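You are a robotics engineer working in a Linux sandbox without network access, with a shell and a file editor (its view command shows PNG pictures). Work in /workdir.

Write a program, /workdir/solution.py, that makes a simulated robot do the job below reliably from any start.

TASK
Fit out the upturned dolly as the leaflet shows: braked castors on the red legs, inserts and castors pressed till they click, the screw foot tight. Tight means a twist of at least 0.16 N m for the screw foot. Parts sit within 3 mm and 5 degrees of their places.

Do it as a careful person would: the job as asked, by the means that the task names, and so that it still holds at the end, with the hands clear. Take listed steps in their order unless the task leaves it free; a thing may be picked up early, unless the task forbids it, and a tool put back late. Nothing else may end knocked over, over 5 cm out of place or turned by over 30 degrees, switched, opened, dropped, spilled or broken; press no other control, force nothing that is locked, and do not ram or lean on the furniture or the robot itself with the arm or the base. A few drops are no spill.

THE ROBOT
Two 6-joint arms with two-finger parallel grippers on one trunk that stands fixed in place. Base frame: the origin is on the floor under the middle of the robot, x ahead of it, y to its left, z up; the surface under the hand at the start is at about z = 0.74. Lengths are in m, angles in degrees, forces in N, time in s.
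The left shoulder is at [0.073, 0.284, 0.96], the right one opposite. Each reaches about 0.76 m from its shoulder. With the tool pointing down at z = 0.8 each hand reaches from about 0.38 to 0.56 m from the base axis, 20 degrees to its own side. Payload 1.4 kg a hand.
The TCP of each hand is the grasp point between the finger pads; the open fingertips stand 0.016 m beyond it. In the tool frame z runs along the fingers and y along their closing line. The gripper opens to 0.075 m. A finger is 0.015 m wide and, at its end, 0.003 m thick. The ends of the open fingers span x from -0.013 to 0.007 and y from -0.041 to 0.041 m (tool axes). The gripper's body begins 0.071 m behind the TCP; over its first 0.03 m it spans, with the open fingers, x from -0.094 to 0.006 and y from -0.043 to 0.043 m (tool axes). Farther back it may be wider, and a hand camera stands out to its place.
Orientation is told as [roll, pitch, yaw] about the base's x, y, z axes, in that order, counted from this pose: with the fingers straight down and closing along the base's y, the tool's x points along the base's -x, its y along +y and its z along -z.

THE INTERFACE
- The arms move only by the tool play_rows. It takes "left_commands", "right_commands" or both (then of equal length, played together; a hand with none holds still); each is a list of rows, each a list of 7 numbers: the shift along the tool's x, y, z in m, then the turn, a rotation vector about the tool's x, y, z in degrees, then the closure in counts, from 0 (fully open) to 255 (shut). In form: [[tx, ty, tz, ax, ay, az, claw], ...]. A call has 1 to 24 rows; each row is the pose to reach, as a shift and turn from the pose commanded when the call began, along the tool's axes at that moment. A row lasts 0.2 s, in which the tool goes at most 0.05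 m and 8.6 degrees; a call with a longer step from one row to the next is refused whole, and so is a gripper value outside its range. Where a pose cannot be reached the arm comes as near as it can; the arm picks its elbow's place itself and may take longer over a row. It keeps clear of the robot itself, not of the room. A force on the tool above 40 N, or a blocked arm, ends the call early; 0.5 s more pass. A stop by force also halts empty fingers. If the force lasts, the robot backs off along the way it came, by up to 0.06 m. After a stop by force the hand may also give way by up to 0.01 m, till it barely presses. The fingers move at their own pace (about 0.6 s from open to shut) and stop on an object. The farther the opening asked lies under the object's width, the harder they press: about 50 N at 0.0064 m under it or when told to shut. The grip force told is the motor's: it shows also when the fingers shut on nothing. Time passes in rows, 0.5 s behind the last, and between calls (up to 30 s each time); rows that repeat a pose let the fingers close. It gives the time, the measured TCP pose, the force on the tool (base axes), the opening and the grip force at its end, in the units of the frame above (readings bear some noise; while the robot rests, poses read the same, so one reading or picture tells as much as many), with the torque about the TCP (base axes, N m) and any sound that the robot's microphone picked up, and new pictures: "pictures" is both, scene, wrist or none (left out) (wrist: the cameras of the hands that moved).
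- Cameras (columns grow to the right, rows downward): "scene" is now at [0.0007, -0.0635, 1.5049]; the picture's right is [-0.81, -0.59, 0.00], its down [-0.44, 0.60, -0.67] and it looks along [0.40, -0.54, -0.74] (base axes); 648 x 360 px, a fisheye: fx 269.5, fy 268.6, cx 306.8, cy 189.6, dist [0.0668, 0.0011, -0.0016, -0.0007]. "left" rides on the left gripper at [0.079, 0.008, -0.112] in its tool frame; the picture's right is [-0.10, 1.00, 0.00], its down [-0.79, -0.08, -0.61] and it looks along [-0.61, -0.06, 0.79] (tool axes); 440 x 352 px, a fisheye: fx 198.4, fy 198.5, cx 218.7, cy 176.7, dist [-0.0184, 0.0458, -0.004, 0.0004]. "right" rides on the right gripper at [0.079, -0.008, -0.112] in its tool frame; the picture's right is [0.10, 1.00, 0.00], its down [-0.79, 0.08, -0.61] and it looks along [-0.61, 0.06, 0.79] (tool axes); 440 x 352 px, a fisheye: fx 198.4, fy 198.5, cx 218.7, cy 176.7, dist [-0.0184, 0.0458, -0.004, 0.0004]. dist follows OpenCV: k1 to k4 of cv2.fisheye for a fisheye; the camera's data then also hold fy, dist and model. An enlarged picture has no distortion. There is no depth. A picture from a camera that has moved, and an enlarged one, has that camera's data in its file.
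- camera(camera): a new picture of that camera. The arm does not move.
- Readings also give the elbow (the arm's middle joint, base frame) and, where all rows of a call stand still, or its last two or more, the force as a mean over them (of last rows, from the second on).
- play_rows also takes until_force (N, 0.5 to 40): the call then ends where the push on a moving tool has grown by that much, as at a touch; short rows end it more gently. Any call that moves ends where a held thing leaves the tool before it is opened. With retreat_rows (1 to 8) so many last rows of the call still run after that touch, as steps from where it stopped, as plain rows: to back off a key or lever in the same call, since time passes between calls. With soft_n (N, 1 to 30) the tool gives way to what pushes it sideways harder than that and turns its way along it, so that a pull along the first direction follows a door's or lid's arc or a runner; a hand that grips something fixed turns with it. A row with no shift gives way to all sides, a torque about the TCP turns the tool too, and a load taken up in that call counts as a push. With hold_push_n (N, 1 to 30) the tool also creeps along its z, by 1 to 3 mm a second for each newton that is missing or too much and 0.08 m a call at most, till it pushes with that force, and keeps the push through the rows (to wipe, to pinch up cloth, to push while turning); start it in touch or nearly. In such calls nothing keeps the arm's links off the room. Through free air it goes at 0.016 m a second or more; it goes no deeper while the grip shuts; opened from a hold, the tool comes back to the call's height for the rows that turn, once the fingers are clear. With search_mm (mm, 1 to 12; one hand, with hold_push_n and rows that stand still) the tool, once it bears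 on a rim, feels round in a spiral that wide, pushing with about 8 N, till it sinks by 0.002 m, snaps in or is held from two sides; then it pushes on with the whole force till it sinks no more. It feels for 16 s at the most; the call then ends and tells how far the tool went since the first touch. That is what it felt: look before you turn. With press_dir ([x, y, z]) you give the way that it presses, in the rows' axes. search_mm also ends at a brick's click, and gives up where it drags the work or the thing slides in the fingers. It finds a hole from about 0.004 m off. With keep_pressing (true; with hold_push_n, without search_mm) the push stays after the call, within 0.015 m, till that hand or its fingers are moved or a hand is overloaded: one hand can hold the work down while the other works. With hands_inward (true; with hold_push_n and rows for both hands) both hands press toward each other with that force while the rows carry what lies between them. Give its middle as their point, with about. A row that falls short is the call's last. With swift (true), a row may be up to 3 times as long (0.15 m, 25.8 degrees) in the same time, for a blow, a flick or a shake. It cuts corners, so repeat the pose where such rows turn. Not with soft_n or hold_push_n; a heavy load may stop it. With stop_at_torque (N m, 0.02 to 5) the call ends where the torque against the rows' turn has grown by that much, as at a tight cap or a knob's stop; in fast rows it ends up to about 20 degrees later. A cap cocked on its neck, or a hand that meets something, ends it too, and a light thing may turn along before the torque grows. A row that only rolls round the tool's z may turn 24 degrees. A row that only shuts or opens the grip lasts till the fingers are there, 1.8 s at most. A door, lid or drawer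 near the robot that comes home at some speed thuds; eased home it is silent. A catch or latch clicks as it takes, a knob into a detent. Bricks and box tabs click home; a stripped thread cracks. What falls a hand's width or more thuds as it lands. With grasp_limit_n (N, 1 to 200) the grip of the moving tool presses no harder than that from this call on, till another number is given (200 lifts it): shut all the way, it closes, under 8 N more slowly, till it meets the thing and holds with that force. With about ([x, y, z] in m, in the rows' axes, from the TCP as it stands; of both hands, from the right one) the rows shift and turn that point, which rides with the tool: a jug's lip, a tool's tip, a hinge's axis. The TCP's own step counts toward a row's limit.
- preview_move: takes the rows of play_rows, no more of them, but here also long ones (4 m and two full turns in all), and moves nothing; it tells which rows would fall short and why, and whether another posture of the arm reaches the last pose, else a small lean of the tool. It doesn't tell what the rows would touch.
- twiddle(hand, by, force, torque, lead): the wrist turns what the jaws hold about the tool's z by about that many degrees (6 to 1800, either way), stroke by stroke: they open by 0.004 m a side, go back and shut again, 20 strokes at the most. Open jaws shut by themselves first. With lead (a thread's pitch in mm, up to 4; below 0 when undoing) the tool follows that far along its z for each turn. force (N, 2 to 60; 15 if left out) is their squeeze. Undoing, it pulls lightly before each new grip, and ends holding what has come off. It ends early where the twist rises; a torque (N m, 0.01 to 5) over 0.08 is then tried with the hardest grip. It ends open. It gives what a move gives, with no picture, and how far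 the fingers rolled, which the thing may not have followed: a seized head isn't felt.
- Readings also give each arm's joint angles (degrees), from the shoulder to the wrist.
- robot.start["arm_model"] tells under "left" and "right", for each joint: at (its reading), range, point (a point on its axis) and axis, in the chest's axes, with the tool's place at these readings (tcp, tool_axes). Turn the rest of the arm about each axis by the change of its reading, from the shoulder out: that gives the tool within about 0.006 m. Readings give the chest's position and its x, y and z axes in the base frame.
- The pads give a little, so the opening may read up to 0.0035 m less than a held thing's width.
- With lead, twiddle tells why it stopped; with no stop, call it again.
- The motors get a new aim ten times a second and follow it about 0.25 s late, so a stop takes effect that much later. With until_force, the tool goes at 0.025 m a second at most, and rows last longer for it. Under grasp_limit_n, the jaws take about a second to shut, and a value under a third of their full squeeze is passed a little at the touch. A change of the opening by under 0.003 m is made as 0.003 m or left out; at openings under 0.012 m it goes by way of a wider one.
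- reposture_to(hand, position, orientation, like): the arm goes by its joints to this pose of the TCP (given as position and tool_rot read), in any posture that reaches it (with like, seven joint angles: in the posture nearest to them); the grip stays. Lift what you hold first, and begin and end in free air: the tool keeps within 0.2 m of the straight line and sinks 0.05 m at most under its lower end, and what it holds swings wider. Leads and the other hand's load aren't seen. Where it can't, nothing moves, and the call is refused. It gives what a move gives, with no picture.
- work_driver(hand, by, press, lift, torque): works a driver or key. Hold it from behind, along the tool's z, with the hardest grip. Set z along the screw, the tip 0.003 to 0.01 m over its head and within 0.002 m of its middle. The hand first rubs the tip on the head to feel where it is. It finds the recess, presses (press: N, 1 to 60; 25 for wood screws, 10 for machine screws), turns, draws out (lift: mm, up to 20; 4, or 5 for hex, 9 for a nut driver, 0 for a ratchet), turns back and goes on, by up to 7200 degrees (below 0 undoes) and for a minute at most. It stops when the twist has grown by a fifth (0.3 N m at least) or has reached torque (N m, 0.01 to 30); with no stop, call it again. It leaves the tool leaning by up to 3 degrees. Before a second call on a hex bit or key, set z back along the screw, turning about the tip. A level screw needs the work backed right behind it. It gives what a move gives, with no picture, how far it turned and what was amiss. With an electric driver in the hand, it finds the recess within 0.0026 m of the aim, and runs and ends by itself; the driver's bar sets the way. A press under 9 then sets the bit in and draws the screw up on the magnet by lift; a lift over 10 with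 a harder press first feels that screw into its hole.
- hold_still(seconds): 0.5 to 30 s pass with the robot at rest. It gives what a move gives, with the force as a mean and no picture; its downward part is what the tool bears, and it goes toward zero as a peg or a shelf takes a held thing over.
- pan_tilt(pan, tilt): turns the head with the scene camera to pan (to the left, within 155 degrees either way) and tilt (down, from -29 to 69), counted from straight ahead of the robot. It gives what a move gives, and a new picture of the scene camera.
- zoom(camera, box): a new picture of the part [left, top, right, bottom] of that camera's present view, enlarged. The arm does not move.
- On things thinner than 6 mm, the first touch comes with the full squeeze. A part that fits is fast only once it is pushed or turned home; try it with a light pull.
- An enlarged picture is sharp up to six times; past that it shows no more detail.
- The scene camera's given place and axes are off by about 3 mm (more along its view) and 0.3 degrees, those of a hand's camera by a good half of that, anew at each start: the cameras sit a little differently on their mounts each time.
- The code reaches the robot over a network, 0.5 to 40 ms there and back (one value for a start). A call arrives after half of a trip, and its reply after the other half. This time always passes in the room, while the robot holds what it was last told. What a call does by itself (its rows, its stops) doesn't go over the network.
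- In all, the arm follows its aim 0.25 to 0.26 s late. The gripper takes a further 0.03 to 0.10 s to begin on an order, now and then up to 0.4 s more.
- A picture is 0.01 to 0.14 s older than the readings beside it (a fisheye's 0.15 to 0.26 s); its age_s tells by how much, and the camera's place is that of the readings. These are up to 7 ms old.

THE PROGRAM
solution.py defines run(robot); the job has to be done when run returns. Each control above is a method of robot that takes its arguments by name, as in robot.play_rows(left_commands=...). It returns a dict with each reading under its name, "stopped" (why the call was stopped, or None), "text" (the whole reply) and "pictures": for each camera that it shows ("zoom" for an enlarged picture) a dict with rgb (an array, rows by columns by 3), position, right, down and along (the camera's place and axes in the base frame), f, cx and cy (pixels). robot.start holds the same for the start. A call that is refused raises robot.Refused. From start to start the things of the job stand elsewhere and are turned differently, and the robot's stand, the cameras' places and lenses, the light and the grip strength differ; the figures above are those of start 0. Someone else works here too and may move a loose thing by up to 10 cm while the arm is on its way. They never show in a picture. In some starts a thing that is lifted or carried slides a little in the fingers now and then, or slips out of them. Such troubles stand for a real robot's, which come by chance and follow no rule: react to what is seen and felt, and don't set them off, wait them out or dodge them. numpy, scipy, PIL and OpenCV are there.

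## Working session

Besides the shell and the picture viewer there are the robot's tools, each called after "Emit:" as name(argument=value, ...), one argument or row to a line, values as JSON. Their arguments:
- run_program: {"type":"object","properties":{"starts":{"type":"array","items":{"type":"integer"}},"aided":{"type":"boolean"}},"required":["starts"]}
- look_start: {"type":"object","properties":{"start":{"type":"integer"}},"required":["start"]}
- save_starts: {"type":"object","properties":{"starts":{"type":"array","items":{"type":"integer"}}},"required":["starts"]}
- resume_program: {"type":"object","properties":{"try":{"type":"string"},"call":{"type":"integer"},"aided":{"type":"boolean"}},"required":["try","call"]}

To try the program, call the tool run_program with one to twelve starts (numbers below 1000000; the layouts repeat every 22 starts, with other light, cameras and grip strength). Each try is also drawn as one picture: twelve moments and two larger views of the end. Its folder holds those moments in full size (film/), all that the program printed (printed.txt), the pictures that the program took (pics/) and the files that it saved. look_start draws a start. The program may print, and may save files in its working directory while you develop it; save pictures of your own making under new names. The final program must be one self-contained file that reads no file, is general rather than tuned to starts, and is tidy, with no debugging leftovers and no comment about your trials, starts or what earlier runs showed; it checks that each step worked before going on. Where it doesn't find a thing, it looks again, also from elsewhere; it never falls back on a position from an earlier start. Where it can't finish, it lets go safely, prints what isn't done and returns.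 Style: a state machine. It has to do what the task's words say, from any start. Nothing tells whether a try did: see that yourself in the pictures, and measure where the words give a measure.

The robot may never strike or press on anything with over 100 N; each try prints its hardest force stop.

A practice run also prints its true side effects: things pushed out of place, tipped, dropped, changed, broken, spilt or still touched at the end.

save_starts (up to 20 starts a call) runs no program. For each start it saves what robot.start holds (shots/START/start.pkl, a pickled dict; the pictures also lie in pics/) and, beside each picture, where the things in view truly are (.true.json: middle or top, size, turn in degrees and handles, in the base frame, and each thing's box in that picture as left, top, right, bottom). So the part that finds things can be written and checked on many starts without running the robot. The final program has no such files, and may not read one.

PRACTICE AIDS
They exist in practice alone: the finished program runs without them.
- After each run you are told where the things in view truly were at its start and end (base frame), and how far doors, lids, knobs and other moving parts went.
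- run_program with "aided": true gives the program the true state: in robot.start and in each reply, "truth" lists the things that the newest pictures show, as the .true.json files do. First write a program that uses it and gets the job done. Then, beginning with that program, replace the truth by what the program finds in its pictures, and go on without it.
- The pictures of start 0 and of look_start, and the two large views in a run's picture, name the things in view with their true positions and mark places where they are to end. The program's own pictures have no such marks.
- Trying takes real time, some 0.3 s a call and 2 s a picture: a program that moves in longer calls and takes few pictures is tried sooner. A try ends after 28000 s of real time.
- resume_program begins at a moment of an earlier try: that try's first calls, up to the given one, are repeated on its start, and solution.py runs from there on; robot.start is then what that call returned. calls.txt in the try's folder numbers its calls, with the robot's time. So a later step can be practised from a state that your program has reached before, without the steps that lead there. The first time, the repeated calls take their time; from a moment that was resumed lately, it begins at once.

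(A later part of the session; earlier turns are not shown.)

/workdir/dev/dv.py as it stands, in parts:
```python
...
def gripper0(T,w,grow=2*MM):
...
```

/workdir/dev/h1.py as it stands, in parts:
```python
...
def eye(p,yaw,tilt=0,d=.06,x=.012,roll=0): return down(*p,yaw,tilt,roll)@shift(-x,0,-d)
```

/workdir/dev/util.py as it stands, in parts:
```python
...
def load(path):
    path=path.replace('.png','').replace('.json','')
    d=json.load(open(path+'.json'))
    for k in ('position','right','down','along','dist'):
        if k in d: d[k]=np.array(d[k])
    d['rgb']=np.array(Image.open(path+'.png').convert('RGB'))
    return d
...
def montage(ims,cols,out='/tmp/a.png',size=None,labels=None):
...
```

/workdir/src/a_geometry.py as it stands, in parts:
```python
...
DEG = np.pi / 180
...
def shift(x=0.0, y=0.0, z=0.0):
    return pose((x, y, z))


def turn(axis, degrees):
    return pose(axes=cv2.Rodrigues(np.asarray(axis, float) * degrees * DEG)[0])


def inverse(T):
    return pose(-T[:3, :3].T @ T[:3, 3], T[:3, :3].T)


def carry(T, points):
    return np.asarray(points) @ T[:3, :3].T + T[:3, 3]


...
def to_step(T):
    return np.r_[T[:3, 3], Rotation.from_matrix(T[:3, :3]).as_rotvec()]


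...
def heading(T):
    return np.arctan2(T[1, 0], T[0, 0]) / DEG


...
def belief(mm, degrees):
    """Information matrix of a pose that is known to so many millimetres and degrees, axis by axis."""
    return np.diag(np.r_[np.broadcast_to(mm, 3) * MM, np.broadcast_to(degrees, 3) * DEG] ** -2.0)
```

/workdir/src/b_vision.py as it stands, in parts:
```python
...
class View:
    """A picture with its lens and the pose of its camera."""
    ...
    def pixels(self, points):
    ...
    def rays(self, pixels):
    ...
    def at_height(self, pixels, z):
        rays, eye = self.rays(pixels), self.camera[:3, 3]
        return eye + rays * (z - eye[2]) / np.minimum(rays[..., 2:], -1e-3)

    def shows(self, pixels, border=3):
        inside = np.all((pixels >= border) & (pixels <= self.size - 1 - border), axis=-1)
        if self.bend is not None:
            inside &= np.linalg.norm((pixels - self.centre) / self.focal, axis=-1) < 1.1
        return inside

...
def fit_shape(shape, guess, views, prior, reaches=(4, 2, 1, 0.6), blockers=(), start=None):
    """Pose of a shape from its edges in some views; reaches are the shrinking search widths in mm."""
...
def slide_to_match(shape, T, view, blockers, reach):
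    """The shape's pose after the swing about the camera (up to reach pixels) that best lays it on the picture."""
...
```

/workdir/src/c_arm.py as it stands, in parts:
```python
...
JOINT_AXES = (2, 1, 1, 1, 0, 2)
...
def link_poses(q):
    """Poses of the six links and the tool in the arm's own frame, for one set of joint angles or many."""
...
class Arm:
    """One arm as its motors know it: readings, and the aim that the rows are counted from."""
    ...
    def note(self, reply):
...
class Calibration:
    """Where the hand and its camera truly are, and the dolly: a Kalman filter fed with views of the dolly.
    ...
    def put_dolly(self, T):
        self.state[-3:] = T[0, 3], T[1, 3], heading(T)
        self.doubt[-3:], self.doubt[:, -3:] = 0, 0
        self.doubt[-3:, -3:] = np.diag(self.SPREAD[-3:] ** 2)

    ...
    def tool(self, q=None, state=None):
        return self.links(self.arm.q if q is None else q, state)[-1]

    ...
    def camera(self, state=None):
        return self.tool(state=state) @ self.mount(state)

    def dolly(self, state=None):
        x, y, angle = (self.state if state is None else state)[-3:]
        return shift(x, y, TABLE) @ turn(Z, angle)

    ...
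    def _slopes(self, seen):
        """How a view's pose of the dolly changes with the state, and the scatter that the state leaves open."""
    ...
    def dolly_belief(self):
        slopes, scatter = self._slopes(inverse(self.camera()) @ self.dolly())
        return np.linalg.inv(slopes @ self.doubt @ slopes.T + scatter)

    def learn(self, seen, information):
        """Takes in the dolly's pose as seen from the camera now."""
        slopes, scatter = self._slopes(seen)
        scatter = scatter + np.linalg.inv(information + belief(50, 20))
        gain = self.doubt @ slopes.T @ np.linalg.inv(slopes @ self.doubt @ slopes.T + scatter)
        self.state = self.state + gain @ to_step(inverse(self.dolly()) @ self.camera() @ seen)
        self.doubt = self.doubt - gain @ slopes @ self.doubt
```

View /workdir/runs/016_start9/film.png

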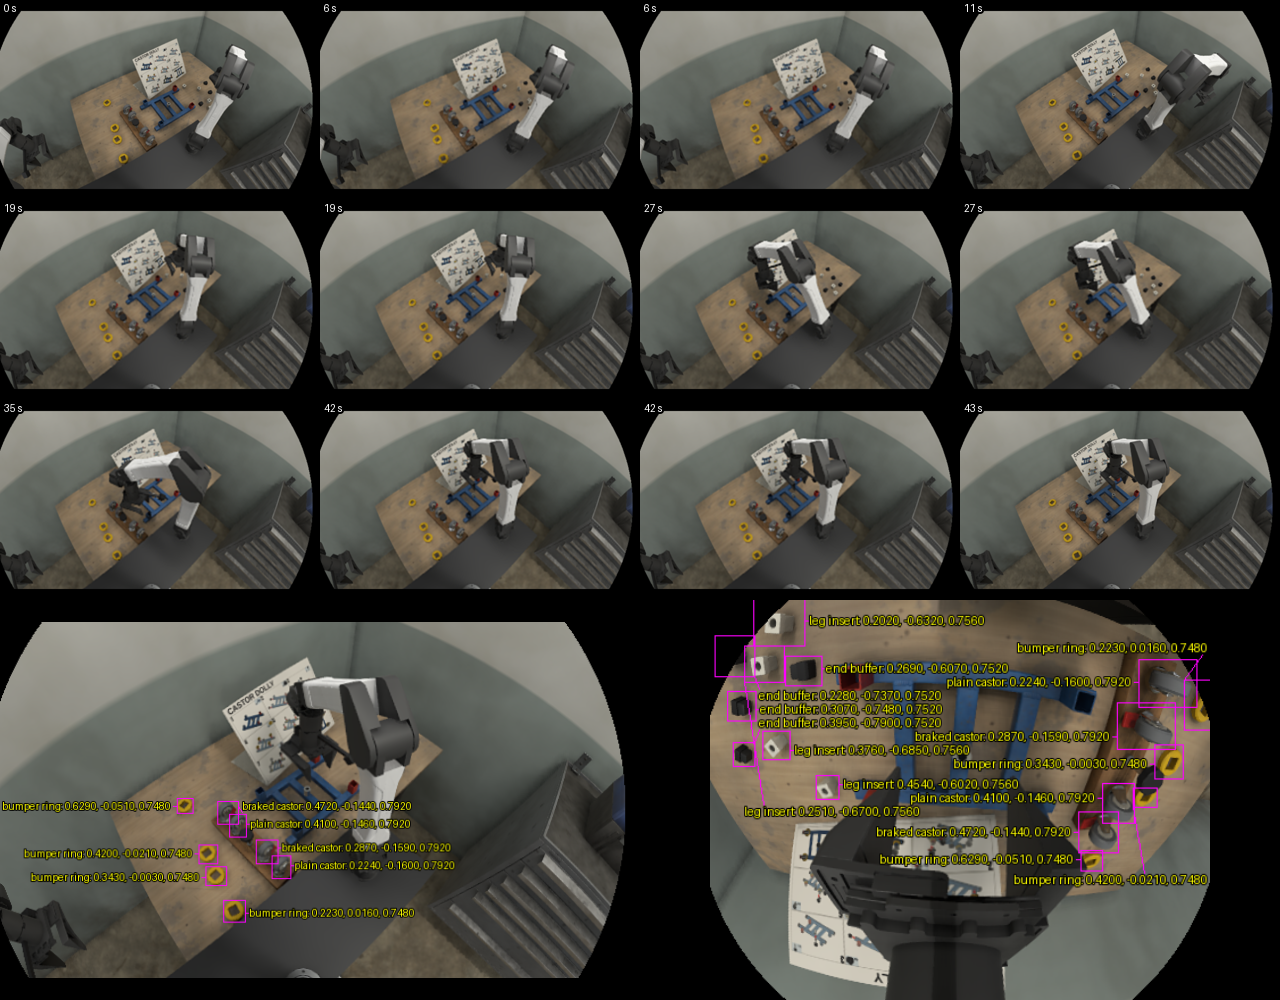

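```bash
cd /workdir/dev; rm -f /tmp/a.png; python -c "
from dv import *
ims=[]
for s in (9,6,3):
    d=pickle.load(open(f'/workdir/runs/016_start{s}/s.pkl','rb'))
    ims+=[p['rgb'] for p in d['scene'][1:]]
    print([p['rgb'].shape for p in d['scene']],[round(p['f']) for p in d['scene']],d['fingers']['rgb'].shape,d['fingers']['f'], d['cal'][0]['zoom']['f'])
montage(ims,3,size=440)
"
```

```text
[(360, 648, 3), (648, 648, 3), (648, 648, 3), (648, 648, 3)] [270, 1206, 1148, 960] (440, 440, 3) 368.5 265.2
[(360, 648, 3), (648, 648, 3), (648, 648, 3), (648, 648, 3)] [270, 1213, 1139, 951] (440, 440, 3) 368.5 265.2
[(360, 648, 3), (648, 648, 3), (648, 648, 3), (648, 648, 3)] [270, 1208, 1140, 959] (440, 440, 3) 368.5 265.2
```

View /tmp/a.png

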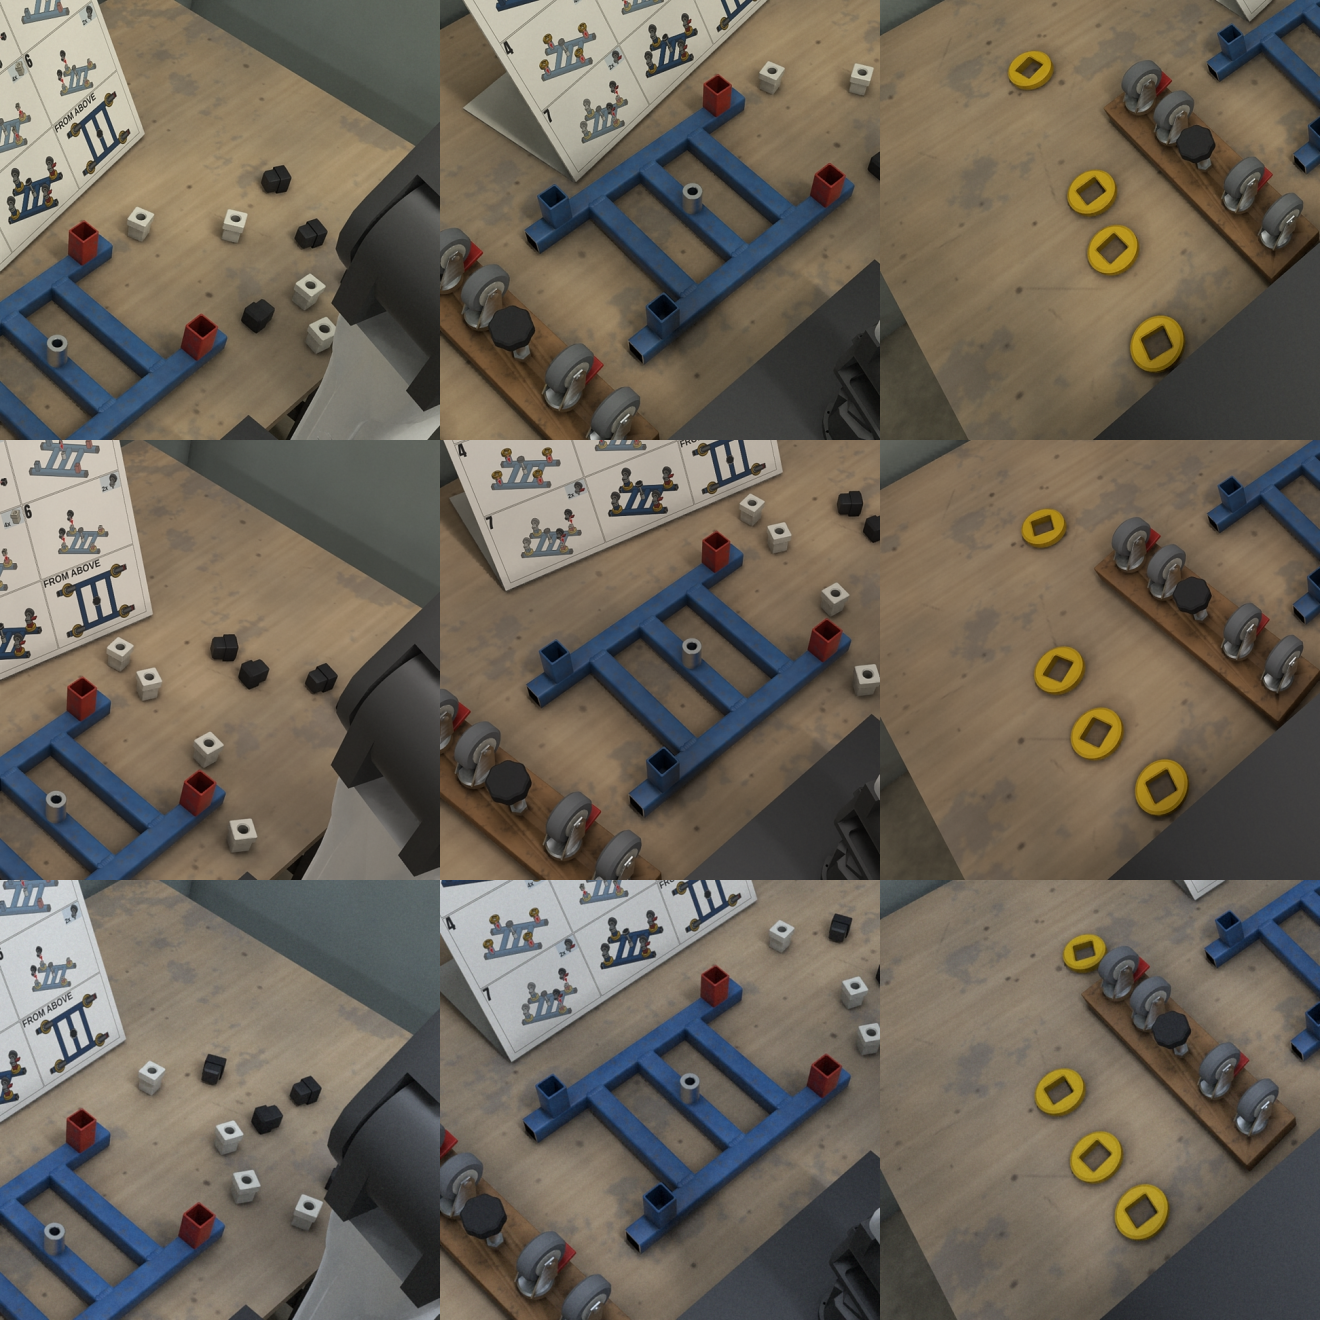

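```bash
cd /workdir/dev; python -c "
import json,glob
seen={}
for f in sorted(glob.glob('/workdir/shots/*/pics/*.true.json')):
    d=json.load(open(f)); 
    L=d if isinstance(d,list) else d.get('things',d)
    for t in L:
        n=t.get('name')
        if n in('end buffer','bumper ring','leg insert','plain castor','braked castor') and n in seen: continue
        k=(f.split('/')[3],n)
        if k in seen: continue
        seen[k]=1; seen[n]=seen.get(n,0)+1
        if seen[n]<=7: print(k,{a:b for a,b in t.items() if a not in('name','box')})
"; cat build.sh chk.py m8.py
```

```text
('0', 'end buffer') {'centre': [0.256, -0.701, 0.752], 'size': [0.03, 0.025, 0.025], 'yaw': -86.0, 'tilt': 0, 'foot_top_z': [0.74, 0.765]}
('0', 'bumper ring') {'centre': [0.228, 0.021, 0.748], 'size': [0.056, 0.056, 0.016], 'yaw': -99.0, 'tilt': 0, 'foot_top_z': [0.74, 0.756]}
('0', 'leg insert') {'centre': [0.306, -0.698, 0.756], 'size': [0.025, 0.025, 0.032], 'yaw': -91.0, 'tilt': 0, 'foot_top_z': [0.74, 0.772]}
('0', 'plain castor') {'centre': [0.24, -0.119, 0.792], 'size': [0.057, 0.036, 0.089], 'yaw': -97.0, 'tilt': 0, 'foot_top_z': [0.748, 0.837]}
('0', 'braked castor') {'centre': [0.301, -0.13, 0.792], 'size': [0.064, 0.036, 0.089], 'yaw': -97.0, 'tilt': 0, 'foot_top_z': [0.748, 0.837]}
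#!/bin/sh
cd /workdir; cat src/[a-y]_*.py > solution.py; for f in "$@"; do cat dev/$f >> solution.py; done; python -m py_compile solution.py && wc -l solution.py
import sys,pickle
exec(open('/workdir/solution.py').read())
class Rb:
    start=pickle.load(open('/workdir/shots/1/start.pkl','rb'))
arm=Arm(Rb,'right'); cal=Calibration(arm)
from m7 import *
U=np.r_[[1e3]*3,[1/DEG]*3]
PD={**m1.P0,'r':3.5}
class Rb: pass
def calib(st,DS,N=36,seed=None):
    D=pickle.load(open(f'/workdir/runs/006_start{st}/cal.pkl','rb')); rb=Rb(); rb.start=D['start']
    arm=Arm(rb,'right'); cal=Calibration(arm); cal.put_dolly(shift(.371,-.39,.74)@turn(Z,-90.2)); O=[];E=[]
    for n,i in enumerate(np.random.default_rng(0).permutation(36)[:N]):
        x=D['data'][i]
        arm.note(x['r']); v=View(x['pics'][1],cal.camera()); bl=gripper0(cal.tool(),.075); g=cal.dolly()
        f=fit_shape(DS,g,[v],cal.dolly_belief()/9,(6,4,2,1,.6) if n<3 else (3,1.5,1,.6),bl,start=slide_to_match(DS,g,v,bl,20) if n<3 else g)
        E.append(to_step(inverse(cal.tool())@f.T@inverse(g)@cal.tool())*U)
        cal.learn(inverse(v.camera)@f.T,f.information); O.append(dict(views=[v],T=f.T,prior=belief(5,2),blockers=bl,q=arm.q,info=f.information))
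    print(st,'rms',np.sqrt(np.mean(np.array(E[8:])**2,0)).round(2),cal.state[:12].round(2),(cal.state[12:18]*U).round(2),(cal.state[18:24]*U).round(2),cal.state[24:])
    return arm,cal,O
if __name__=='__main__':
  DS=m1.dolly(PD); O=[]
  for st in(3,8,1): arm,cal,o=calib(st,DS); O+=o[::2]
  M={'insert':(insert(PI),shift(.2945,-.6262,.761)@turn(Z,-125)),'buffer':(buffer(PB),shift(.301,-.751,.7525)@turn(Z,83)@turn(Y,-90)@shift(z=-.001)),'ring':(ring(PR),shift(.317,.023,.74)@turn(Z,-82.6)),'castor':(castor(PC),shift(.2971,-.1205,.77)@turn(Z,-87.2))}
  for x in V:
    if x['name'] not in M: continue
    arm.q=joint_angles(inverse(arm.base)@camera_pose(x['raw'])@inverse(arm.mount)); tool=cal.tool()
    s,T=M[x['name']]; bl=gripper0(tool,.075)
    v=View(x['zoom'],cal.camera()); f=fit_shape(s,T,[v],belief(4,.3),(3,2,1,.7),bl,start=slide_to_match(s,T,v,bl,30))
    print(x['name'],arm.q.round(),((f.T[:3,3]-T[:3,3])*1e3).round(1))
  fit_dims(m1.dolly,PD,'L ly H cx cw ch cz br bh bi S r wi lS lr'.split(),O,(1,.7,.6))
```

```bash
cd /workdir/dev; grep -h -o -i "[a-z ]*\(block\|leaflet\|dolly\|rack\|foot\)[a-z ]* \(middle\|top\) \[[^;]*" ../runs/*/printed.txt | sort | uniq | head; rm -f /tmp/a.png; python -c "
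from dv import *
ims=[]
for s in (9,6):
    d=pickle.load(open(f'/workdir/runs/016_start{s}/s.pkl','rb'))
    p=d['scene'][0]; im=cv2.resize(p['rgb'][20:220,180:400],None,fx=3,fy=3,interpolation=cv2.INTER_CUBIC); ims.append(im)
montage(ims,2)
"
```

```text
(no output)
```

View /tmp/a.png

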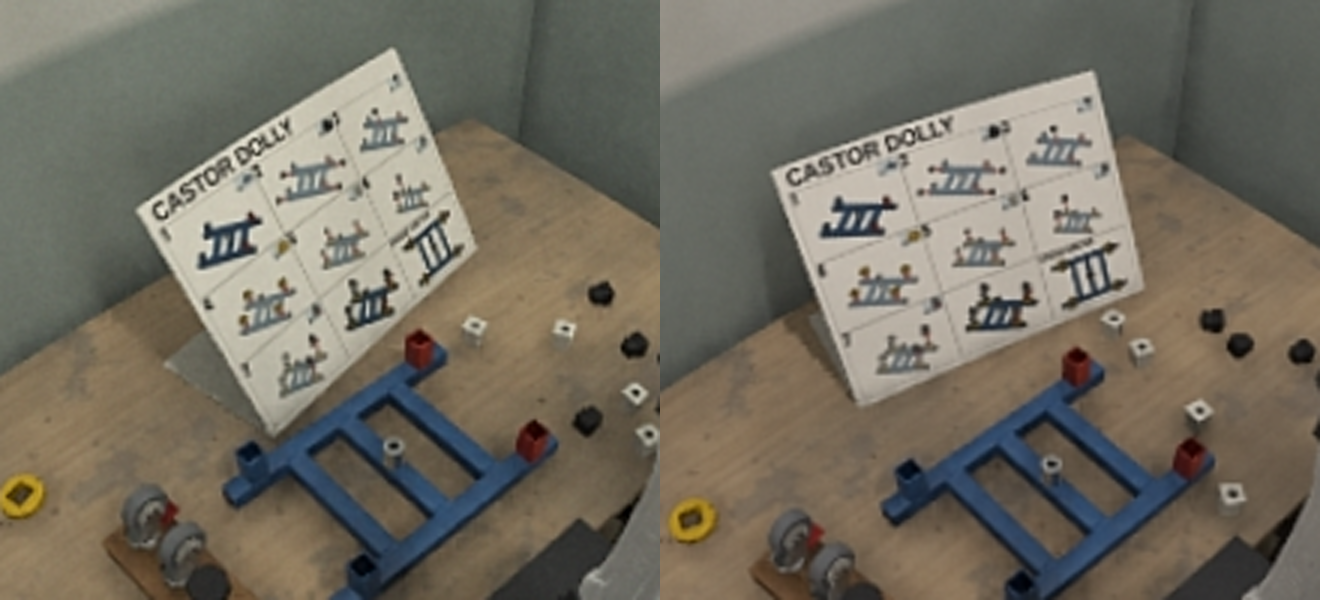

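```bash
cd /workdir/dev; cat > n1.py <<'E'
from dv import *
from scipy.optimize import least_squares
C={9:[(137,208),(393,47),(478,247),(272,437),(165,366)],6:[(111,168),(434,70),(483,289),(199,405),(148,316)]}
for s,c in C.items():
    d=pickle.load(open(f'/workdir/runs/016_start{s}/s.pkl','rb')); v=View(d['scene'][0]); u=(np.array(c)+.5)/3-.5+(180,20)
    def f(p):
        x,y,a,w,h,b,k=p; T=shift(x,y,.74)@turn(Z,a)
        return (v.pixels(carry(T,[(b,w,h),(b,-w,h),(0,-w,0),(0,w,0),(k,w,0)]))-u).ravel()
    r=least_squares(f,[.55,-.45,0,.15,.25,.08,.15]); print(r.x,np.abs(r.fun).max())
    v=View(d['scene'][3]); 
    if s==6: print(v.at_height(np.array([(1096-880,571-440),(1277-880,714-440),(1135-880,543-440)])*648/440,.77))
    if s==9: print(v.at_height(np.array([(1104-880,106),(1268-880,270)])*648/440,.77))
d=pickle.load(open(f'/workdir/runs/016_start3/s.pkl','rb'));v=View(d['scene'][3]); print(v.at_height(np.array([(1082-880,993-880),(1249-880,1158-880),(1296-880,1119-880)])*648/440,.77))
v=View(d['scene'][2]); print(v.at_height(np.array([(875-440,1152-880),(675-440,1318-880)])*648/440,.9))
E
python n1.py; python -c "
import pickle
d=pickle.load(open('/workdir/runs/016_start3/s.pkl','rb')); print(d['cal'][0]['r']['text']); print(d['cal'][0]['r'].keys())"
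```

```text
[ 0.5509 -0.5446 10.432   0.2159  0.2639  0.1526  0.1872] 0.3813791222050611
[[ 0.5083 -0.1001  0.77  ]
 [ 0.2062 -0.1249  0.77  ]]
[  0.5685  -0.5    -12.3532   0.2077   0.2602   0.1472   0.1844] 0.3054850849173647
[[ 0.4842 -0.0727  0.77  ]
 [ 0.1943 -0.1284  0.77  ]
 [ 0.486  -0.1311  0.77  ]]
[[ 0.5172 -0.073   0.77  ]
 [ 0.2126 -0.1032  0.77  ]
 [ 0.2116 -0.1697  0.77  ]]
[[ 0.1483 -0.4073  0.9   ]
 [ 0.1543 -0.1751  0.9   ]]
time: 13.9
left_position: [0.3004, 0.3811, 0.9702]
left_tool_rot: [0.4, 0.2, 0.0]
left_ft_force: [1.4, 1.1, 0.0]
left_ft_torque: [0.04, 0.0, 0.05]
left_width: 0.075
left_finger_force: 0.0
left_joint angles: [-15.7, 5.2, 0.0, 101.4, 73.4, 90.4, -15.6]
left_elbow: [0.102, 0.3121, 1.2231]
right_position: [0.2709, -0.5818, 0.9334]
right_tool_rot: [0.8, -0.6, -110.1]
right_ft_force: [-1.3, 0.2, -1.4]
right_ft_torque: [0.01, -0.03, 0.03]
right_width: 0.075
right_finger_force: 0.0
right_joint angles: [-58.8, 22.9, 0.0, 87.4, 68.6, 90.0, 51.3]
right_elbow: [0.1241, -0.4049, 1.2028]
right joints allow a turn about the tool's z of: [60.0, -180.0]
chest position: [0.0001, -0.0001, 0.9601]
chest axes: [[1.0, 0.0, 0.0], [0.0, 1.0, 0.0], [0.0, 0.0, 1.0]]
head pan, tilt: [-41.9, 57.9]
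dict_keys(['stopped', 'text', 'time', 'left_position', 'left_tool_rot', 'left_ft_force', 'left_ft_torque', 'left_width', 'left_finger_force', 'left_joint angles', 'left_elbow', 'right_position', 'right_tool_rot', 'right_ft_force', 'right_ft_torque', 'right_width', 'right_finger_force', 'right_joint angles', 'right_elbow', "right joints allow a turn about the tool's z of", 'chest position', 'chest axes', 'head pan, tilt', 'pictures'])
```

```bash
cd /workdir/dev; rm -f /tmp/a.png; python -c "
from dv import *
d=pickle.load(open(f'/workdir/runs/016_start3/s.pkl','rb'))
ims=[]
box=np.array([(x,y,z) for x in(.15,) for y in np.linspace(-.41,.41,83) for z in(.893,.74)]+[(.15,-.41,z) for z in np.linspace(.74,.893,16)])
for i in (0,4,5):
    v=View(d['cal'][i]['r']['pictures']['right']); im=(255*(v.rgb/255.)**.55).astype(np.uint8)
    for u in v.pixels(box):
        if v.shows(u): cv2.circle(im,tuple(np.int32(u)),1,(255,0,0),-1)
    ims.append(im)
ims+=[(255*(d['cal'][i]['zoom']['rgb']/255.)**.7).astype(np.uint8) for i in (0,2,4)]
montage(ims,3)
"
```

```text
(no output)
```

View /tmp/a.png

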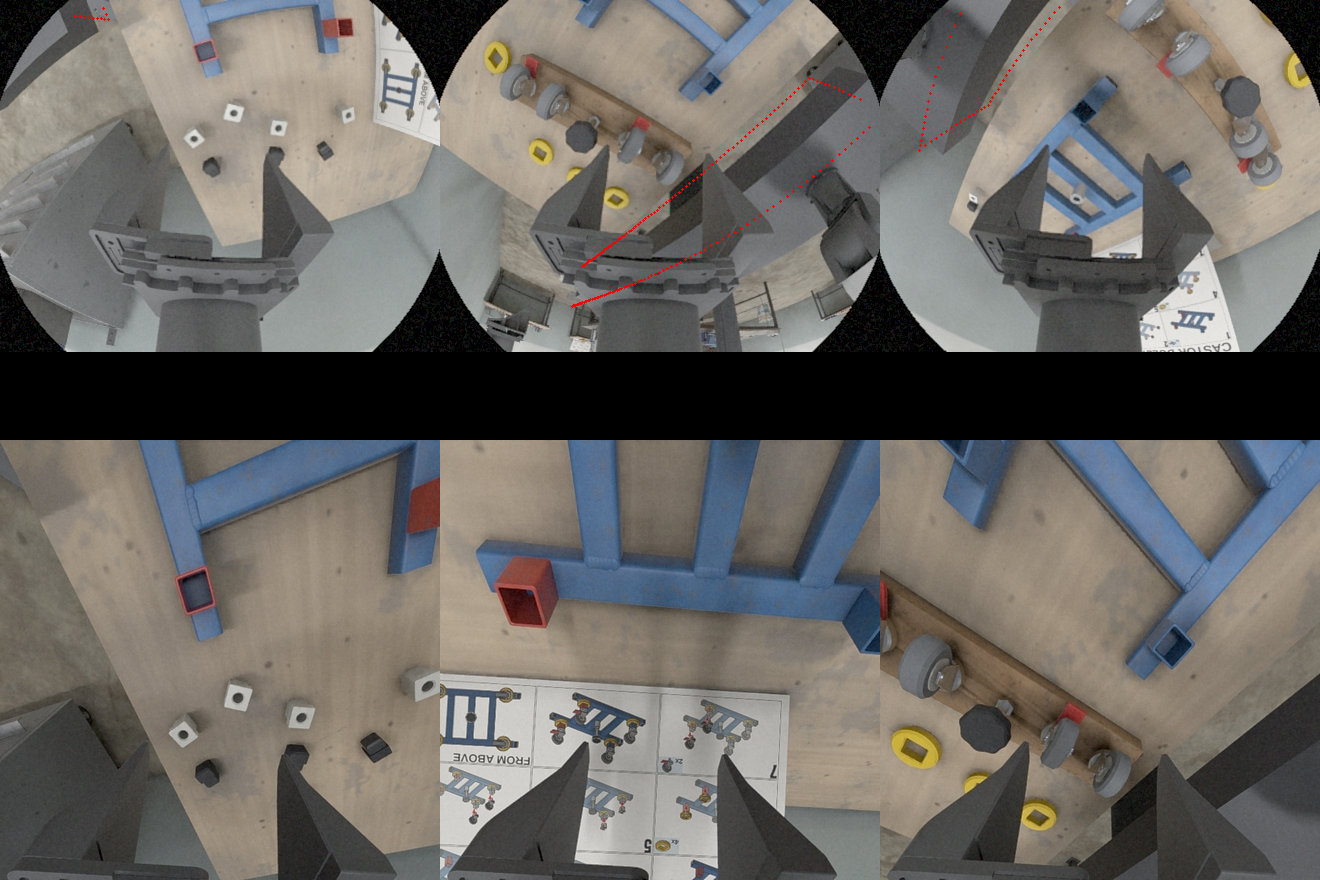

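```bash
cd /workdir/dev; python -c "
from dv import *
d=pickle.load(open(f'/workdir/runs/016_start3/s.pkl','rb'))
def tri(L):
    A=np.zeros((3,3));b=np.zeros(3)
    for v,u in L:
        r=v.rays(np.array(u,float)); P=np.eye(3)-np.outer(r,r); A+=P; b+=P@v.camera[:3,3]
    return np.linalg.solve(A,b)
s=View(d['scene'][2]); h=View(d['cal'][5]['r']['pictures']['right']); h4=View(d['cal'][4]['r']['pictures']['right'])
print(tri([(s,np.array((875-440,1152-880))*648/440),(h,(65,152))]))
for z in(.80,.82,.84): print(z,h4.at_height([(280,195),(400,105)],z)[:,:2].ravel(),s.at_height(np.array([(875-440,1152-880),(675-440,1318-880)])*648/440,z)[:,:2].ravel())
"; cat > n2.py <<'E'
from m7 import *
U=np.r_[[1e3]*3,[1/DEG]*3]
DS=m1.dolly({**m1.P0,'r':3.5})
class Rb: pass
S=[]
for st in range(12):
    d=pickle.load(open(f'/workdir/runs/016_start{st}/s.pkl','rb')); rb=Rb(); rb.start=d['start']
    v=View(d['scene'][2]); g=shift(.371,-.39,.74)@turn(Z,-90.2)
    f=fit_shape(DS,g,[v],belief([20,20,1],[.3,.3,10]),(6,4,2,1,1),start=slide_to_match(DS,g,v,(),40))
    arm=Arm(rb,'right'); cal=Calibration(arm); cal.put_dolly(f.T); E=[]
    for n,x in enumerate(d['cal']):
        arm.note(x['r']); C=cal.camera(); V=[View(x['r']['pictures']['right'],C),View(x['zoom'],C)]; bl=gripper0(cal.tool(),.075); g=cal.dolly()
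        h=fit_shape(DS,g,V,cal.dolly_belief()/9,(6,4,2,1,.6) if n<3 else (4,2,1,.6),bl,start=slide_to_match(DS,g,V[0],bl,20) if n<3 else g)
        E.append((round(h.share,2),round(float(np.linalg.norm((to_step(inverse(cal.tool())@h.T@inverse(g)@cal.tool())*U)[:3])),1)))
        cal.learn(inverse(C)@h.T,h.information)
    print(st,f.T[:3,3].round(4),round(heading(f.T),2),round(f.share,2),cal.state[24:].round(4),[e[1] for e in E],min(e[0] for e in E)); S.append(cal.state)
S=np.array(S); S[:,12:18]*=U; S[:,18:24]*=U
print(S.mean(0).round(2)); print(S.std(0).round(2)); print((np.sqrt(np.diag(cal.doubt))*np.r_[[1]*12,U,U,1e3,1e3,1]).round(2))
E
python n2.py
```

```text
[ 0.1615 -0.4394  0.849 ]
0.8 [ 0.1336 -0.1566  0.1151 -0.4092] [ 0.1725 -0.4683  0.1795 -0.1968]
0.82 [ 0.1521 -0.1654  0.1352 -0.3966] [ 0.1676 -0.4561  0.1745 -0.1925]
0.84 [ 0.1707 -0.1741  0.1553 -0.384 ] [ 0.1628 -0.4439  0.1694 -0.1881]
0 [ 0.3714 -0.3863  0.7443] -90.19 0.84 [  0.3612  -0.39   -89.7617] [12.5, 5.5, 2.6, 1.0, 2.1, 1.8, 2.4] 0.67
1 [ 0.3727 -0.3919  0.7378] -89.91 0.86 [  0.372   -0.3922 -90.1192] [5.5, 2.1, 2.0, 4.6, 2.8, 3.5, 1.6] 0.66
2 [ 0.3657 -0.3947  0.7396] -89.96 0.85 [  0.3682  -0.3916 -90.2212] [7.9, 5.9, 2.7, 3.6, 3.2, 3.0, 1.6] 0.63
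3 [ 0.3698 -0.3882  0.7418] -90.21 0.85 [  0.3703  -0.3897 -89.9624] [6.8, 3.1, 1.1, 2.6, 3.2, 3.9, 1.4] 0.65
4 [ 0.3707 -0.3875  0.7386] -89.98 0.85 [  0.3672  -0.3818 -89.4111] [11.9, 2.6, 1.0, 6.0, 3.4, 4.8, 1.5] 0.6
5 [ 0.3676 -0.3942  0.7384] -90.02 0.86 [  0.3779  -0.3952 -91.0971] [15.8, 4.8, 2.6, 4.5, 4.1, 3.4, 1.1] 0.62
6 [ 0.367  -0.3886  0.7341] -90.04 0.86 [  0.3882  -0.3967 -90.4156] [20.4, 1.7, 2.3, 5.4, 2.8, 4.9, 2.0] 0.64
7 [ 0.373  -0.3862  0.7354] -90.13 0.85 [  0.3746  -0.3869 -89.5011] [7.1, 3.7, 1.8, 1.3, 3.2, 1.4, 1.7] 0.62
8 [ 0.3715 -0.3903  0.7389] -89.83 0.84 [  0.3684  -0.3891 -89.778 ] [5.3, 3.5, 0.7, 2.2, 9.0, 4.3, 3.4] 0.24
9 [ 0.3752 -0.3969  0.7458] -90.12 0.86 [  0.3699  -0.3906 -89.9132] [10.3, 6.3, 2.8, 3.9, 3.5, 3.5, 1.5] 0.61
10 [ 0.363  -0.3881  0.7452] -90.03 0.85 [  0.3695  -0.3914 -90.2605] [6.0, 2.3, 0.7, 5.7, 2.6, 3.3, 1.7] 0.64
11 [ 0.3649 -0.3863  0.7367] -90.22 0.86 [  0.3472  -0.3908 -89.9157] [23.5, 4.8, 2.1, 4.5, 0.8, 2.9, 2.0] 0.62
[ -0.1   -0.57   0.32  -0.91   0.08   0.55   0.05   0.03   0.08   0.91   1.31   0.8   -0.     0.01   2.27   0.02  -0.07  -0.    -0.19  -1.5    0.22  -0.18   0.18   0.15
   0.37  -0.39 -90.03]
[0.38 0.35 0.36 2.1  1.37 2.02 0.   0.03 0.02 0.27 0.28 0.   0.15 0.06 1.68 0.12 0.26 0.   0.87 1.31 1.26 0.1  0.12 0.12 0.01 0.   0.43]
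[0.71 0.29 0.54 0.43 0.07 0.26 0.02 0.02 0.09 0.21 0.47 0.5  0.99 0.99 2.03 0.06 0.11 0.05 0.6  0.93 0.98 0.07 0.16 0.2  1.61 3.67 0.7 ]
```

```bash
cd /workdir/dev; cat > n3.py <<'E'
from m7 import *
U=np.r_[[1e3]*3,[1/DEG]*3]
DS=m1.dolly({**m1.P0,'r':3.5})
class Rb: pass
out={}
for st in range(12):
    d=pickle.load(open(f'/workdir/runs/016_start{st}/s.pkl','rb')); rb=Rb(); rb.start=d['start']
    v=View(d['scene'][2]); g=shift(.371,-.39,.74)@turn(Z,-90.2)
    f=fit_shape(DS,g,[v],belief([20,20,1],[.3,.3,10]),(6,4,2,1,1),start=slide_to_match(DS,g,v,(),40))
    arm=Arm(rb,'right'); cal=Calibration(arm); cal.put_dolly(f.T); O=[]
    for n,x in enumerate(d['cal']):
        arm.note(x['r']); C=cal.camera(); V=[View(x['r']['pictures']['right'],C),View(x['zoom'],C)]; bl=gripper0(cal.tool(),.075); g=cal.dolly()
        h=fit_shape(DS,g,V,belief(10,3),(6,4,2,1,.6),bl,start=slide_to_match(DS,g,V[0],bl,20))
        cal.learn(inverse(C)@h.T,h.information)
        hs=[fit_shape(DS,h.T,[w],belief(10,3),(1.5,1,.6,.6),bl) for w in V]
        O.append(dict(q=arm.q,seen=[inverse(C)@k.T for k in hs+[h]],info=[k.information for k in hs+[h]],share=[k.share for k in hs]))
    out[st]=dict(O=O,mount=arm.mount,base=arm.base,dolly=f.T)
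    print(st,[ (to_step(o['seen'][0]@inverse(o['seen'][1]))*U).round(1)[:3] for o in O[:4]],[round(o['share'][1],2) for o in O])
pickle.dump(out,open('/tmp/o.pkl','wb'))
E
python n3.py; cat > n4.py <<'E'
from dv import *
from scipy.optimize import least_squares
U=np.r_[[1e3]*3,[1/DEG]*3]
out=pickle.load(open('/tmp/o.pkl','rb'))
for k in (1,):
  S=[];R=[]
  for st,d in out.items():
    class A: mount=d['mount']; base=d['base']; q=None
    cal=Calibration(A); cal.put_dolly(d['dolly']); s0=cal.state.copy(); sp=cal.SPREAD.copy(); sp[-3:]=.0035,.0035,.2; sp[[3,5]]=2.5
    W=[]
    for o in d['O']:
        A.q=o['q']; W.append(np.linalg.cholesky(np.linalg.inv(cal._slopes(o['seen'][k])[1]+np.linalg.inv(o['info'][k]+belief(50,20)))).T)
    def res(x,o): A.q=o['q']; return to_step(inverse(cal.dolly(s0+x*sp))@cal.camera(s0+x*sp)@o['seen'][k])
    r=least_squares(lambda x:np.concatenate([x]+[w@res(x,o) for w,o in zip(W,d['O'])]),np.zeros(27))
    s=s0+r.x*sp; S.append(s); cal.state=s; e=[]
    for o in d['O']:
        A.q=o['q']; e.append(to_step(inverse(cal.tool())@cal.camera()@o['seen'][k]@inverse(cal.dolly())@cal.tool())*U)
    R.append(e); print(st,round(2*r.cost),s[:6].round(1),s[24:])
  S=np.array(S); S[:,12:18]*=U; S[:,18:24]*=U; print(S.mean(0).round(2)); print(S.std(0).round(2)); print(np.mean(R,0).round(2)); print(np.std(R,0).round(2))
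E
python n4.py
```

```text
0 [array([-0.5,  1.3,  1.2]), array([-0.3, -1.1,  0.6]), array([-0.2,  0.4, -0.1]), array([-0.3,  0.3,  0. ])] [0.72, 0.81, 0.8, 0.73, 0.68, 0.86, 0.75]
1 [array([ 0.4, -1.5, -2. ]), array([-0.2, -0.7,  0.7]), array([-0.1,  0. , -0.3]), array([-0. ,  0.4, -0.1])] [0.74, 0.83, 0.8, 0.73, 0.68, 0.88, 0.74]
2 [array([-2.1, -2.6, -1.2]), array([-0.7, -3.4,  1.9]), array([-0.6, -1.4, -1.3]), array([-0.5,  0.2, -0.3])] [0.72, 0.8, 0.78, 0.69, 0.61, 0.84, 0.71]
3 [array([-2.4, -2.4, -0.5]), array([-0.4, -0.1,  0.8]), array([-0.1,  0. , -0.2]), array([-0.4,  0.3, -0.1])] [0.74, 0.82, 0.81, 0.69, 0.6, 0.88, 0.71]
4 [array([-0.7, -1.8, -1.9]), array([-0.6, -2.3,  1.7]), array([-0. , -0.5, -0.7]), array([-0.8,  0.1, -0.2])] [0.68, 0.78, 0.79, 0.68, 0.58, 0.87, 0.73]
5 [array([-1.7, -3.3, -2.1]), array([-0.3,  0.1,  0.3]), array([ 0.3, -0.2, -0.6]), array([-0.6,  0.5, -0. ])] [0.79, 0.83, 0.81, 0.69, 0.59, 0.86, 0.67]
6 [array([ 0.7, -2.5, -3.1]), array([0.4, 0.5, 1. ]), array([-0.3, -2. , -1.9]), array([-0.5, -0.4, -0.7])] [0.73, 0.81, 0.8, 0.7, 0.68, 0.77, 0.65]
7 [array([1.7, 3.6, 1.6]), array([0.2, 0.7, 0.3]), array([-0.8, -0.5, -0.4]), array([-0.7,  0.1, -0.2])] [0.72, 0.84, 0.82, 0.72, 0.67, 0.86, 0.72]
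8 [array([-1.7, -2.8, -1.6]), array([-0.5, -0.1,  0.6]), array([ 0.2,  0.3, -0.1]), array([0.3, 1.1, 0.2])] [0.74, 0.86, 0.8, 0.68, 0.6, 0.88, 0.67]
9 [array([-1.4, -2. , -0.8]), array([ 0.6, -1.5,  1.1]), array([-0.4, -1.5, -1.3]), array([-0.1, -0. , -0.5])] [0.76, 0.79, 0.8, 0.7, 0.59, 0.85, 0.7]
10 [array([-0.2, -2.4, -2.1]), array([-0.6, -2.3,  1.7]), array([ 0.1, -0.1, -0.4]), array([-1. ,  0.3,  0.1])] [0.73, 0.8, 0.81, 0.71, 0.59, 0.86, 0.72]
11 [array([-1.3,  0.8,  1.6]), array([-0.4, -2.3,  1.3]), array([-0.6, -1.5, -1.3]), array([-0.1,  1.3,  0.6])] [0.71, 0.71, 0.79, 0.76, 0.61, 0.84, 0.73]
0 71 [-0.4  0.2  0.   1.5 -0.5 -2.3] [  0.3618  -0.3913 -90.0338]
1 85 [ 0.2 -0.4  0.1 -1.2  0.5 -0.9] [  0.3724  -0.3912 -89.9267]
2 93 [-0.2 -0.4  0.3 -0.6  0.3  1.6] [  0.3684  -0.3911 -90.0307]
3 90 [-0.1 -0.6  0.1 -0.7  0.3  1.7] [  0.3701  -0.3906 -90.1668]
4 109 [-0.5 -0.7  0.4 -0.2 -2.   3.8] [  0.3672  -0.3852 -89.9875]
5 117 [ 0.3 -1.1 -0.  -2.8  1.6  2.4] [  0.3785  -0.3909 -90.1524]
6 160 [-0.3 -1.1  0.2 -5.2  0.3 -2. ] [  0.3872  -0.3937 -90.0396]
7 59 [-1.1  0.   0.5 -2.2 -3.  -2.9] [  0.3737  -0.3897 -90.0274]
8 106 [ 0.4 -0.7  0.3 -1.3  0.9  2.4] [  0.3722  -0.3886 -89.8752]
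9 107 [-0.3 -0.6  0.6 -1.2  0.1  0.6] [  0.37    -0.3924 -90.1614]
10 123 [ 0.1 -0.5  0.5 -1.2  0.5  1.6] [  0.3693  -0.3902 -90.0288]
11 104 [ 0.7 -0.1 -0.   4.6  2.2  0.5] [  0.3485  -0.3911 -90.0829]
[ -0.11  -0.51   0.25  -0.88   0.08   0.56   0.05   0.03   0.08   0.78   1.29   0.8   -0.05   0.05   1.84  -0.01  -0.12  -0.    -0.07  -0.96   0.02  -0.15   0.19   0.16
   0.37  -0.39 -90.04]
[0.45 0.38 0.21 2.26 1.37 2.04 0.   0.01 0.02 0.16 0.1  0.   0.73 0.28 1.81 0.12 0.28 0.   0.67 0.84 1.21 0.09 0.14 0.13 0.01 0.   0.09]
[[-1.57  1.42 -0.18  0.49  0.52  0.07]
 [ 0.16  0.92 -0.56  0.18 -0.   -0.2 ]
 [ 0.61 -0.21 -0.31 -0.17 -0.27 -0.07]
 [-0.66 -0.08 -0.11 -0.3   0.24 -0.07]
 [ 1.06 -1.65 -0.53 -0.19 -0.38 -0.02]
 [ 0.02 -0.02  0.7  -0.01 -0.13  0.2 ]
 [ 0.46 -0.89  0.4  -0.02 -0.13  0.17]]
[[0.99 0.6  0.55 0.32 0.42 0.13]
 [0.13 0.14 0.25 0.08 0.08 0.05]
 [0.19 0.37 0.19 0.09 0.08 0.1 ]
 [0.32 0.33 0.09 0.07 0.1  0.06]
 [0.4  0.51 0.34 0.13 0.09 0.05]
 [0.26 0.23 0.72 0.12 0.17 0.06]
 [0.25 0.32 0.22 0.07 0.08 0.05]]
```

```bash
cd /workdir/dev; cat > n5.py <<'E'
from dv import *
U=np.r_[[1e3]*3,[1/DEG]*3]
out=pickle.load(open('/tmp/o.pkl','rb')); Dl=shift(.37,-.39,.74)@turn(Z,-90)
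for st in (11,6,5,2):
    d=out[st]; s=pickle.load(open(f'/workdir/runs/016_start{st}/s.pkl','rb')); print(st)
    for o,c in zip(d['O'],s['cal']):
        R=d['base']@link_poses(o['q'])[-1]; T=Dl@inverse(o['seen'][2])@inverse(d['mount'])
        w=Rotation.from_matrix(T[:3,:3]@R[:3,:3].T).as_rotvec(); F=turn(Z,o['q'][0])[:3,:3]
        P=link_poses(o['q']); ax=np.array([P[k][:3,JOINT_AXES[k]] for k in (3,4,5)]).T
        print(o['q'].round(1),'dq',(o['q']-np.array(c['r']['right_joint angles'])[[0,1,3,4,5,6]]).round(1),'pos',(F.T@(T[:3,3]-R[:3,3])*1e3).round(1),'wrist',(np.linalg.solve(ax,w)/DEG).round(2))
E
python n5.py
```

```text
11
[-59.1  22.9  87.   68.9  -0.   50.8] dq [ -0.1   0.   -0.1   0.  -90.   -0.1] pos [-12.8  20.   -4.8] wrist [ 5.24  1.82 -0.17]
[-43.1  22.   94.7  49.8  -8.1 -32. ] dq [ -0.   0.   0.  -0. -90.  -0.] pos [-9.  15.3 -6.5] wrist [5.37 1.65 0.01]
[-16.6  28.7  85.   45.6  -5.7 -15.7] dq [ -0.1   0.   -0.1   0.  -90.   -0. ] pos [-2.8  8.3 -8.6] wrist [ 5.77  2.07 -0.16]
[  4.   35.5  75.5  77.1  -4.3 -65.9] dq [  0.    0.1  -0.1  -0.  -90.    0.1] pos [-0.6 -1.7  2.5] wrist [ 4.82  2.26 -0.26]
[ 32.3  -1.8 119.6  62.   -0.1 -92.2] dq [ -0.   -0.   -0.1   0.  -90.    0.1] pos [ -4.3 -15.   -2.7] wrist [ 5.07  2.64 -0.38]
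[  7.1   9.4 112.7  65.7   5.4  57.2] dq [  0.    0.    0.    0.1 -90.   -0.1] pos [ 0.7 -4.4  0.8] wrist [ 4.29  2.07 -0.63]
[-17.7  13.9 104.   61.4   0.2 -17.6] dq [ -0.1  -0.1   0.1   0.  -90.   -0. ] pos [-1.2  7.6  0.4] wrist [ 4.95  1.83 -0.52]
6
[-58.9  22.5  87.5  68.9  -0.1  50.7] dq [  0.1   0.   -0.1   0.  -90.   -0.1] pos [  1.9 -17.9   0.7] wrist [-6.58  0.66 -1.84]
[-43.1  22.   94.7  49.7  -7.9 -31.6] dq [ -0.   -0.    0.   -0.  -90.    0.1] pos [  4.3 -15.9   5.8] wrist [-5.    0.13 -1.61]
[-16.6  28.7  84.8  45.8  -5.7 -15.7] dq [  0.1   0.1  -0.1   0.  -90.    0. ] pos [ 0.5 -6.8  7.2] wrist [-4.69  0.72 -1.73]
[  4.3  35.4  75.2  77.3  -4.2 -65.6] dq [  0.    0.1  -0.1  -0.  -90.   -0. ] pos [ 2.3  0.5 -0.9] wrist [-5.4  -0.02 -1.64]
[ 32.5  -2.2 119.9  61.7  -0.  -92.2] dq [ -0.1   0.    0.   -0.  -90.   -0.1] pos [ 6.1 12.5  3.7] wrist [-5.17  0.51 -1.6 ]
[  6.8   9.4 112.9  65.1   5.4  56.9] dq [  0.    0.1  -0.1  -0.1 -90.    0.1] pos [-0.7  3.3  2.1] wrist [-5.34 -0.03 -1.93]
[-17.5  13.9 103.9  61.3  -0.1 -17.4] dq [ -0.    0.    0.   -0.  -90.   -0.1] pos [ 0.8 -5.5  1.2] wrist [-5.22  0.3  -1.9 ]
5
[-58.9  22.9  87.   69.   -0.   51.1] dq [ -0.    0.    0.1  -0.  -89.9  -0. ] pos [ 3.4 -8.   1. ] wrist [-4.38  1.77  1.89]
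[-43.   22.1  94.6  49.6  -8.  -31.9] dq [ -0.    0.   -0.   -0.1 -90.    0. ] pos [ 1.2 -7.8  3.3] wrist [-2.5   0.97  2.25]
[-16.6  28.8  84.7  45.9  -5.7 -15.6] dq [ -0.    0.   -0.1   0.1 -90.   -0.1] pos [-1.2 -0.8  4. ] wrist [-2.47  1.03  2.07]
[  4.3  35.4  75.8  76.8  -4.2 -65.8] dq [  0.1  -0.    0.   -0.1 -90.    0. ] pos [-1.1 -1.8  1.7] wrist [-3.12  0.83  2.1 ]
[ 32.2  -2.3 120.   61.6  -0.1 -92.7] dq [ -0.   0.   0.  -0. -90.  -0.] pos [-1.8  2.8  4. ] wrist [-2.94  1.08  2.07]
[  7.    9.3 112.9  65.4   5.5  57.1] dq [ -0.   -0.1   0.   -0.  -89.9  -0. ] pos [2.2 0.3 0.5] wrist [-3.51  1.09  1.85]
[-17.5  13.9 104.2  61.    0.  -17.6] dq [ -0.   -0.    0.1  -0.1 -90.1  -0. ] pos [-0.2 -3.1  1.7] wrist [-2.9   0.89  1.93]
2
[-58.7  23.1  86.7  69.2  -0.   51.1] dq [ -0.   0.   0.  -0. -90.  -0.] pos [-2.4  3.5  2.6] wrist [-1.21  0.32  1.84]
[-43.   22.   94.8  49.5  -7.8 -31.5] dq [  0.1  -0.1   0.1  -0.1 -90.    0.1] pos [-3.9 -1.   3. ] wrist [ 0.29 -0.05  1.85]
[-16.5  28.8  84.9  45.9  -5.6 -15.6] dq [ -0.   -0.1   0.1  -0.  -90.    0. ] pos [-3.3  1.2  1.9] wrist [0.45 0.32 1.83]
[  4.2  35.5  75.3  77.1  -4.3 -65.6] dq [  0.   -0.   -0.1   0.  -90.   -0. ] pos [-1.7 -3.2  3.5] wrist [-0.45 -0.13  1.83]
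[ 32.3  -2.3 120.   61.6  -0.1 -92.4] dq [  0.1  -0.    0.    0.  -89.9   0.1] pos [-3.1 -3.7  3.9] wrist [-0.07  0.35  1.83]
[  6.7   9.4 112.8  65.4   5.3  57. ] dq [ -0.1   0.1   0.   -0.  -90.    0. ] pos [2.  2.2 4.2] wrist [-0.71 -0.12  1.5 ]
[-17.6  13.7 104.1  61.4   0.2 -17.5] dq [ -0.   0.  -0.   0. -90.   0.] pos [-2.9  1.8  4.3] wrist [-0.09 -0.1   1.55]
```

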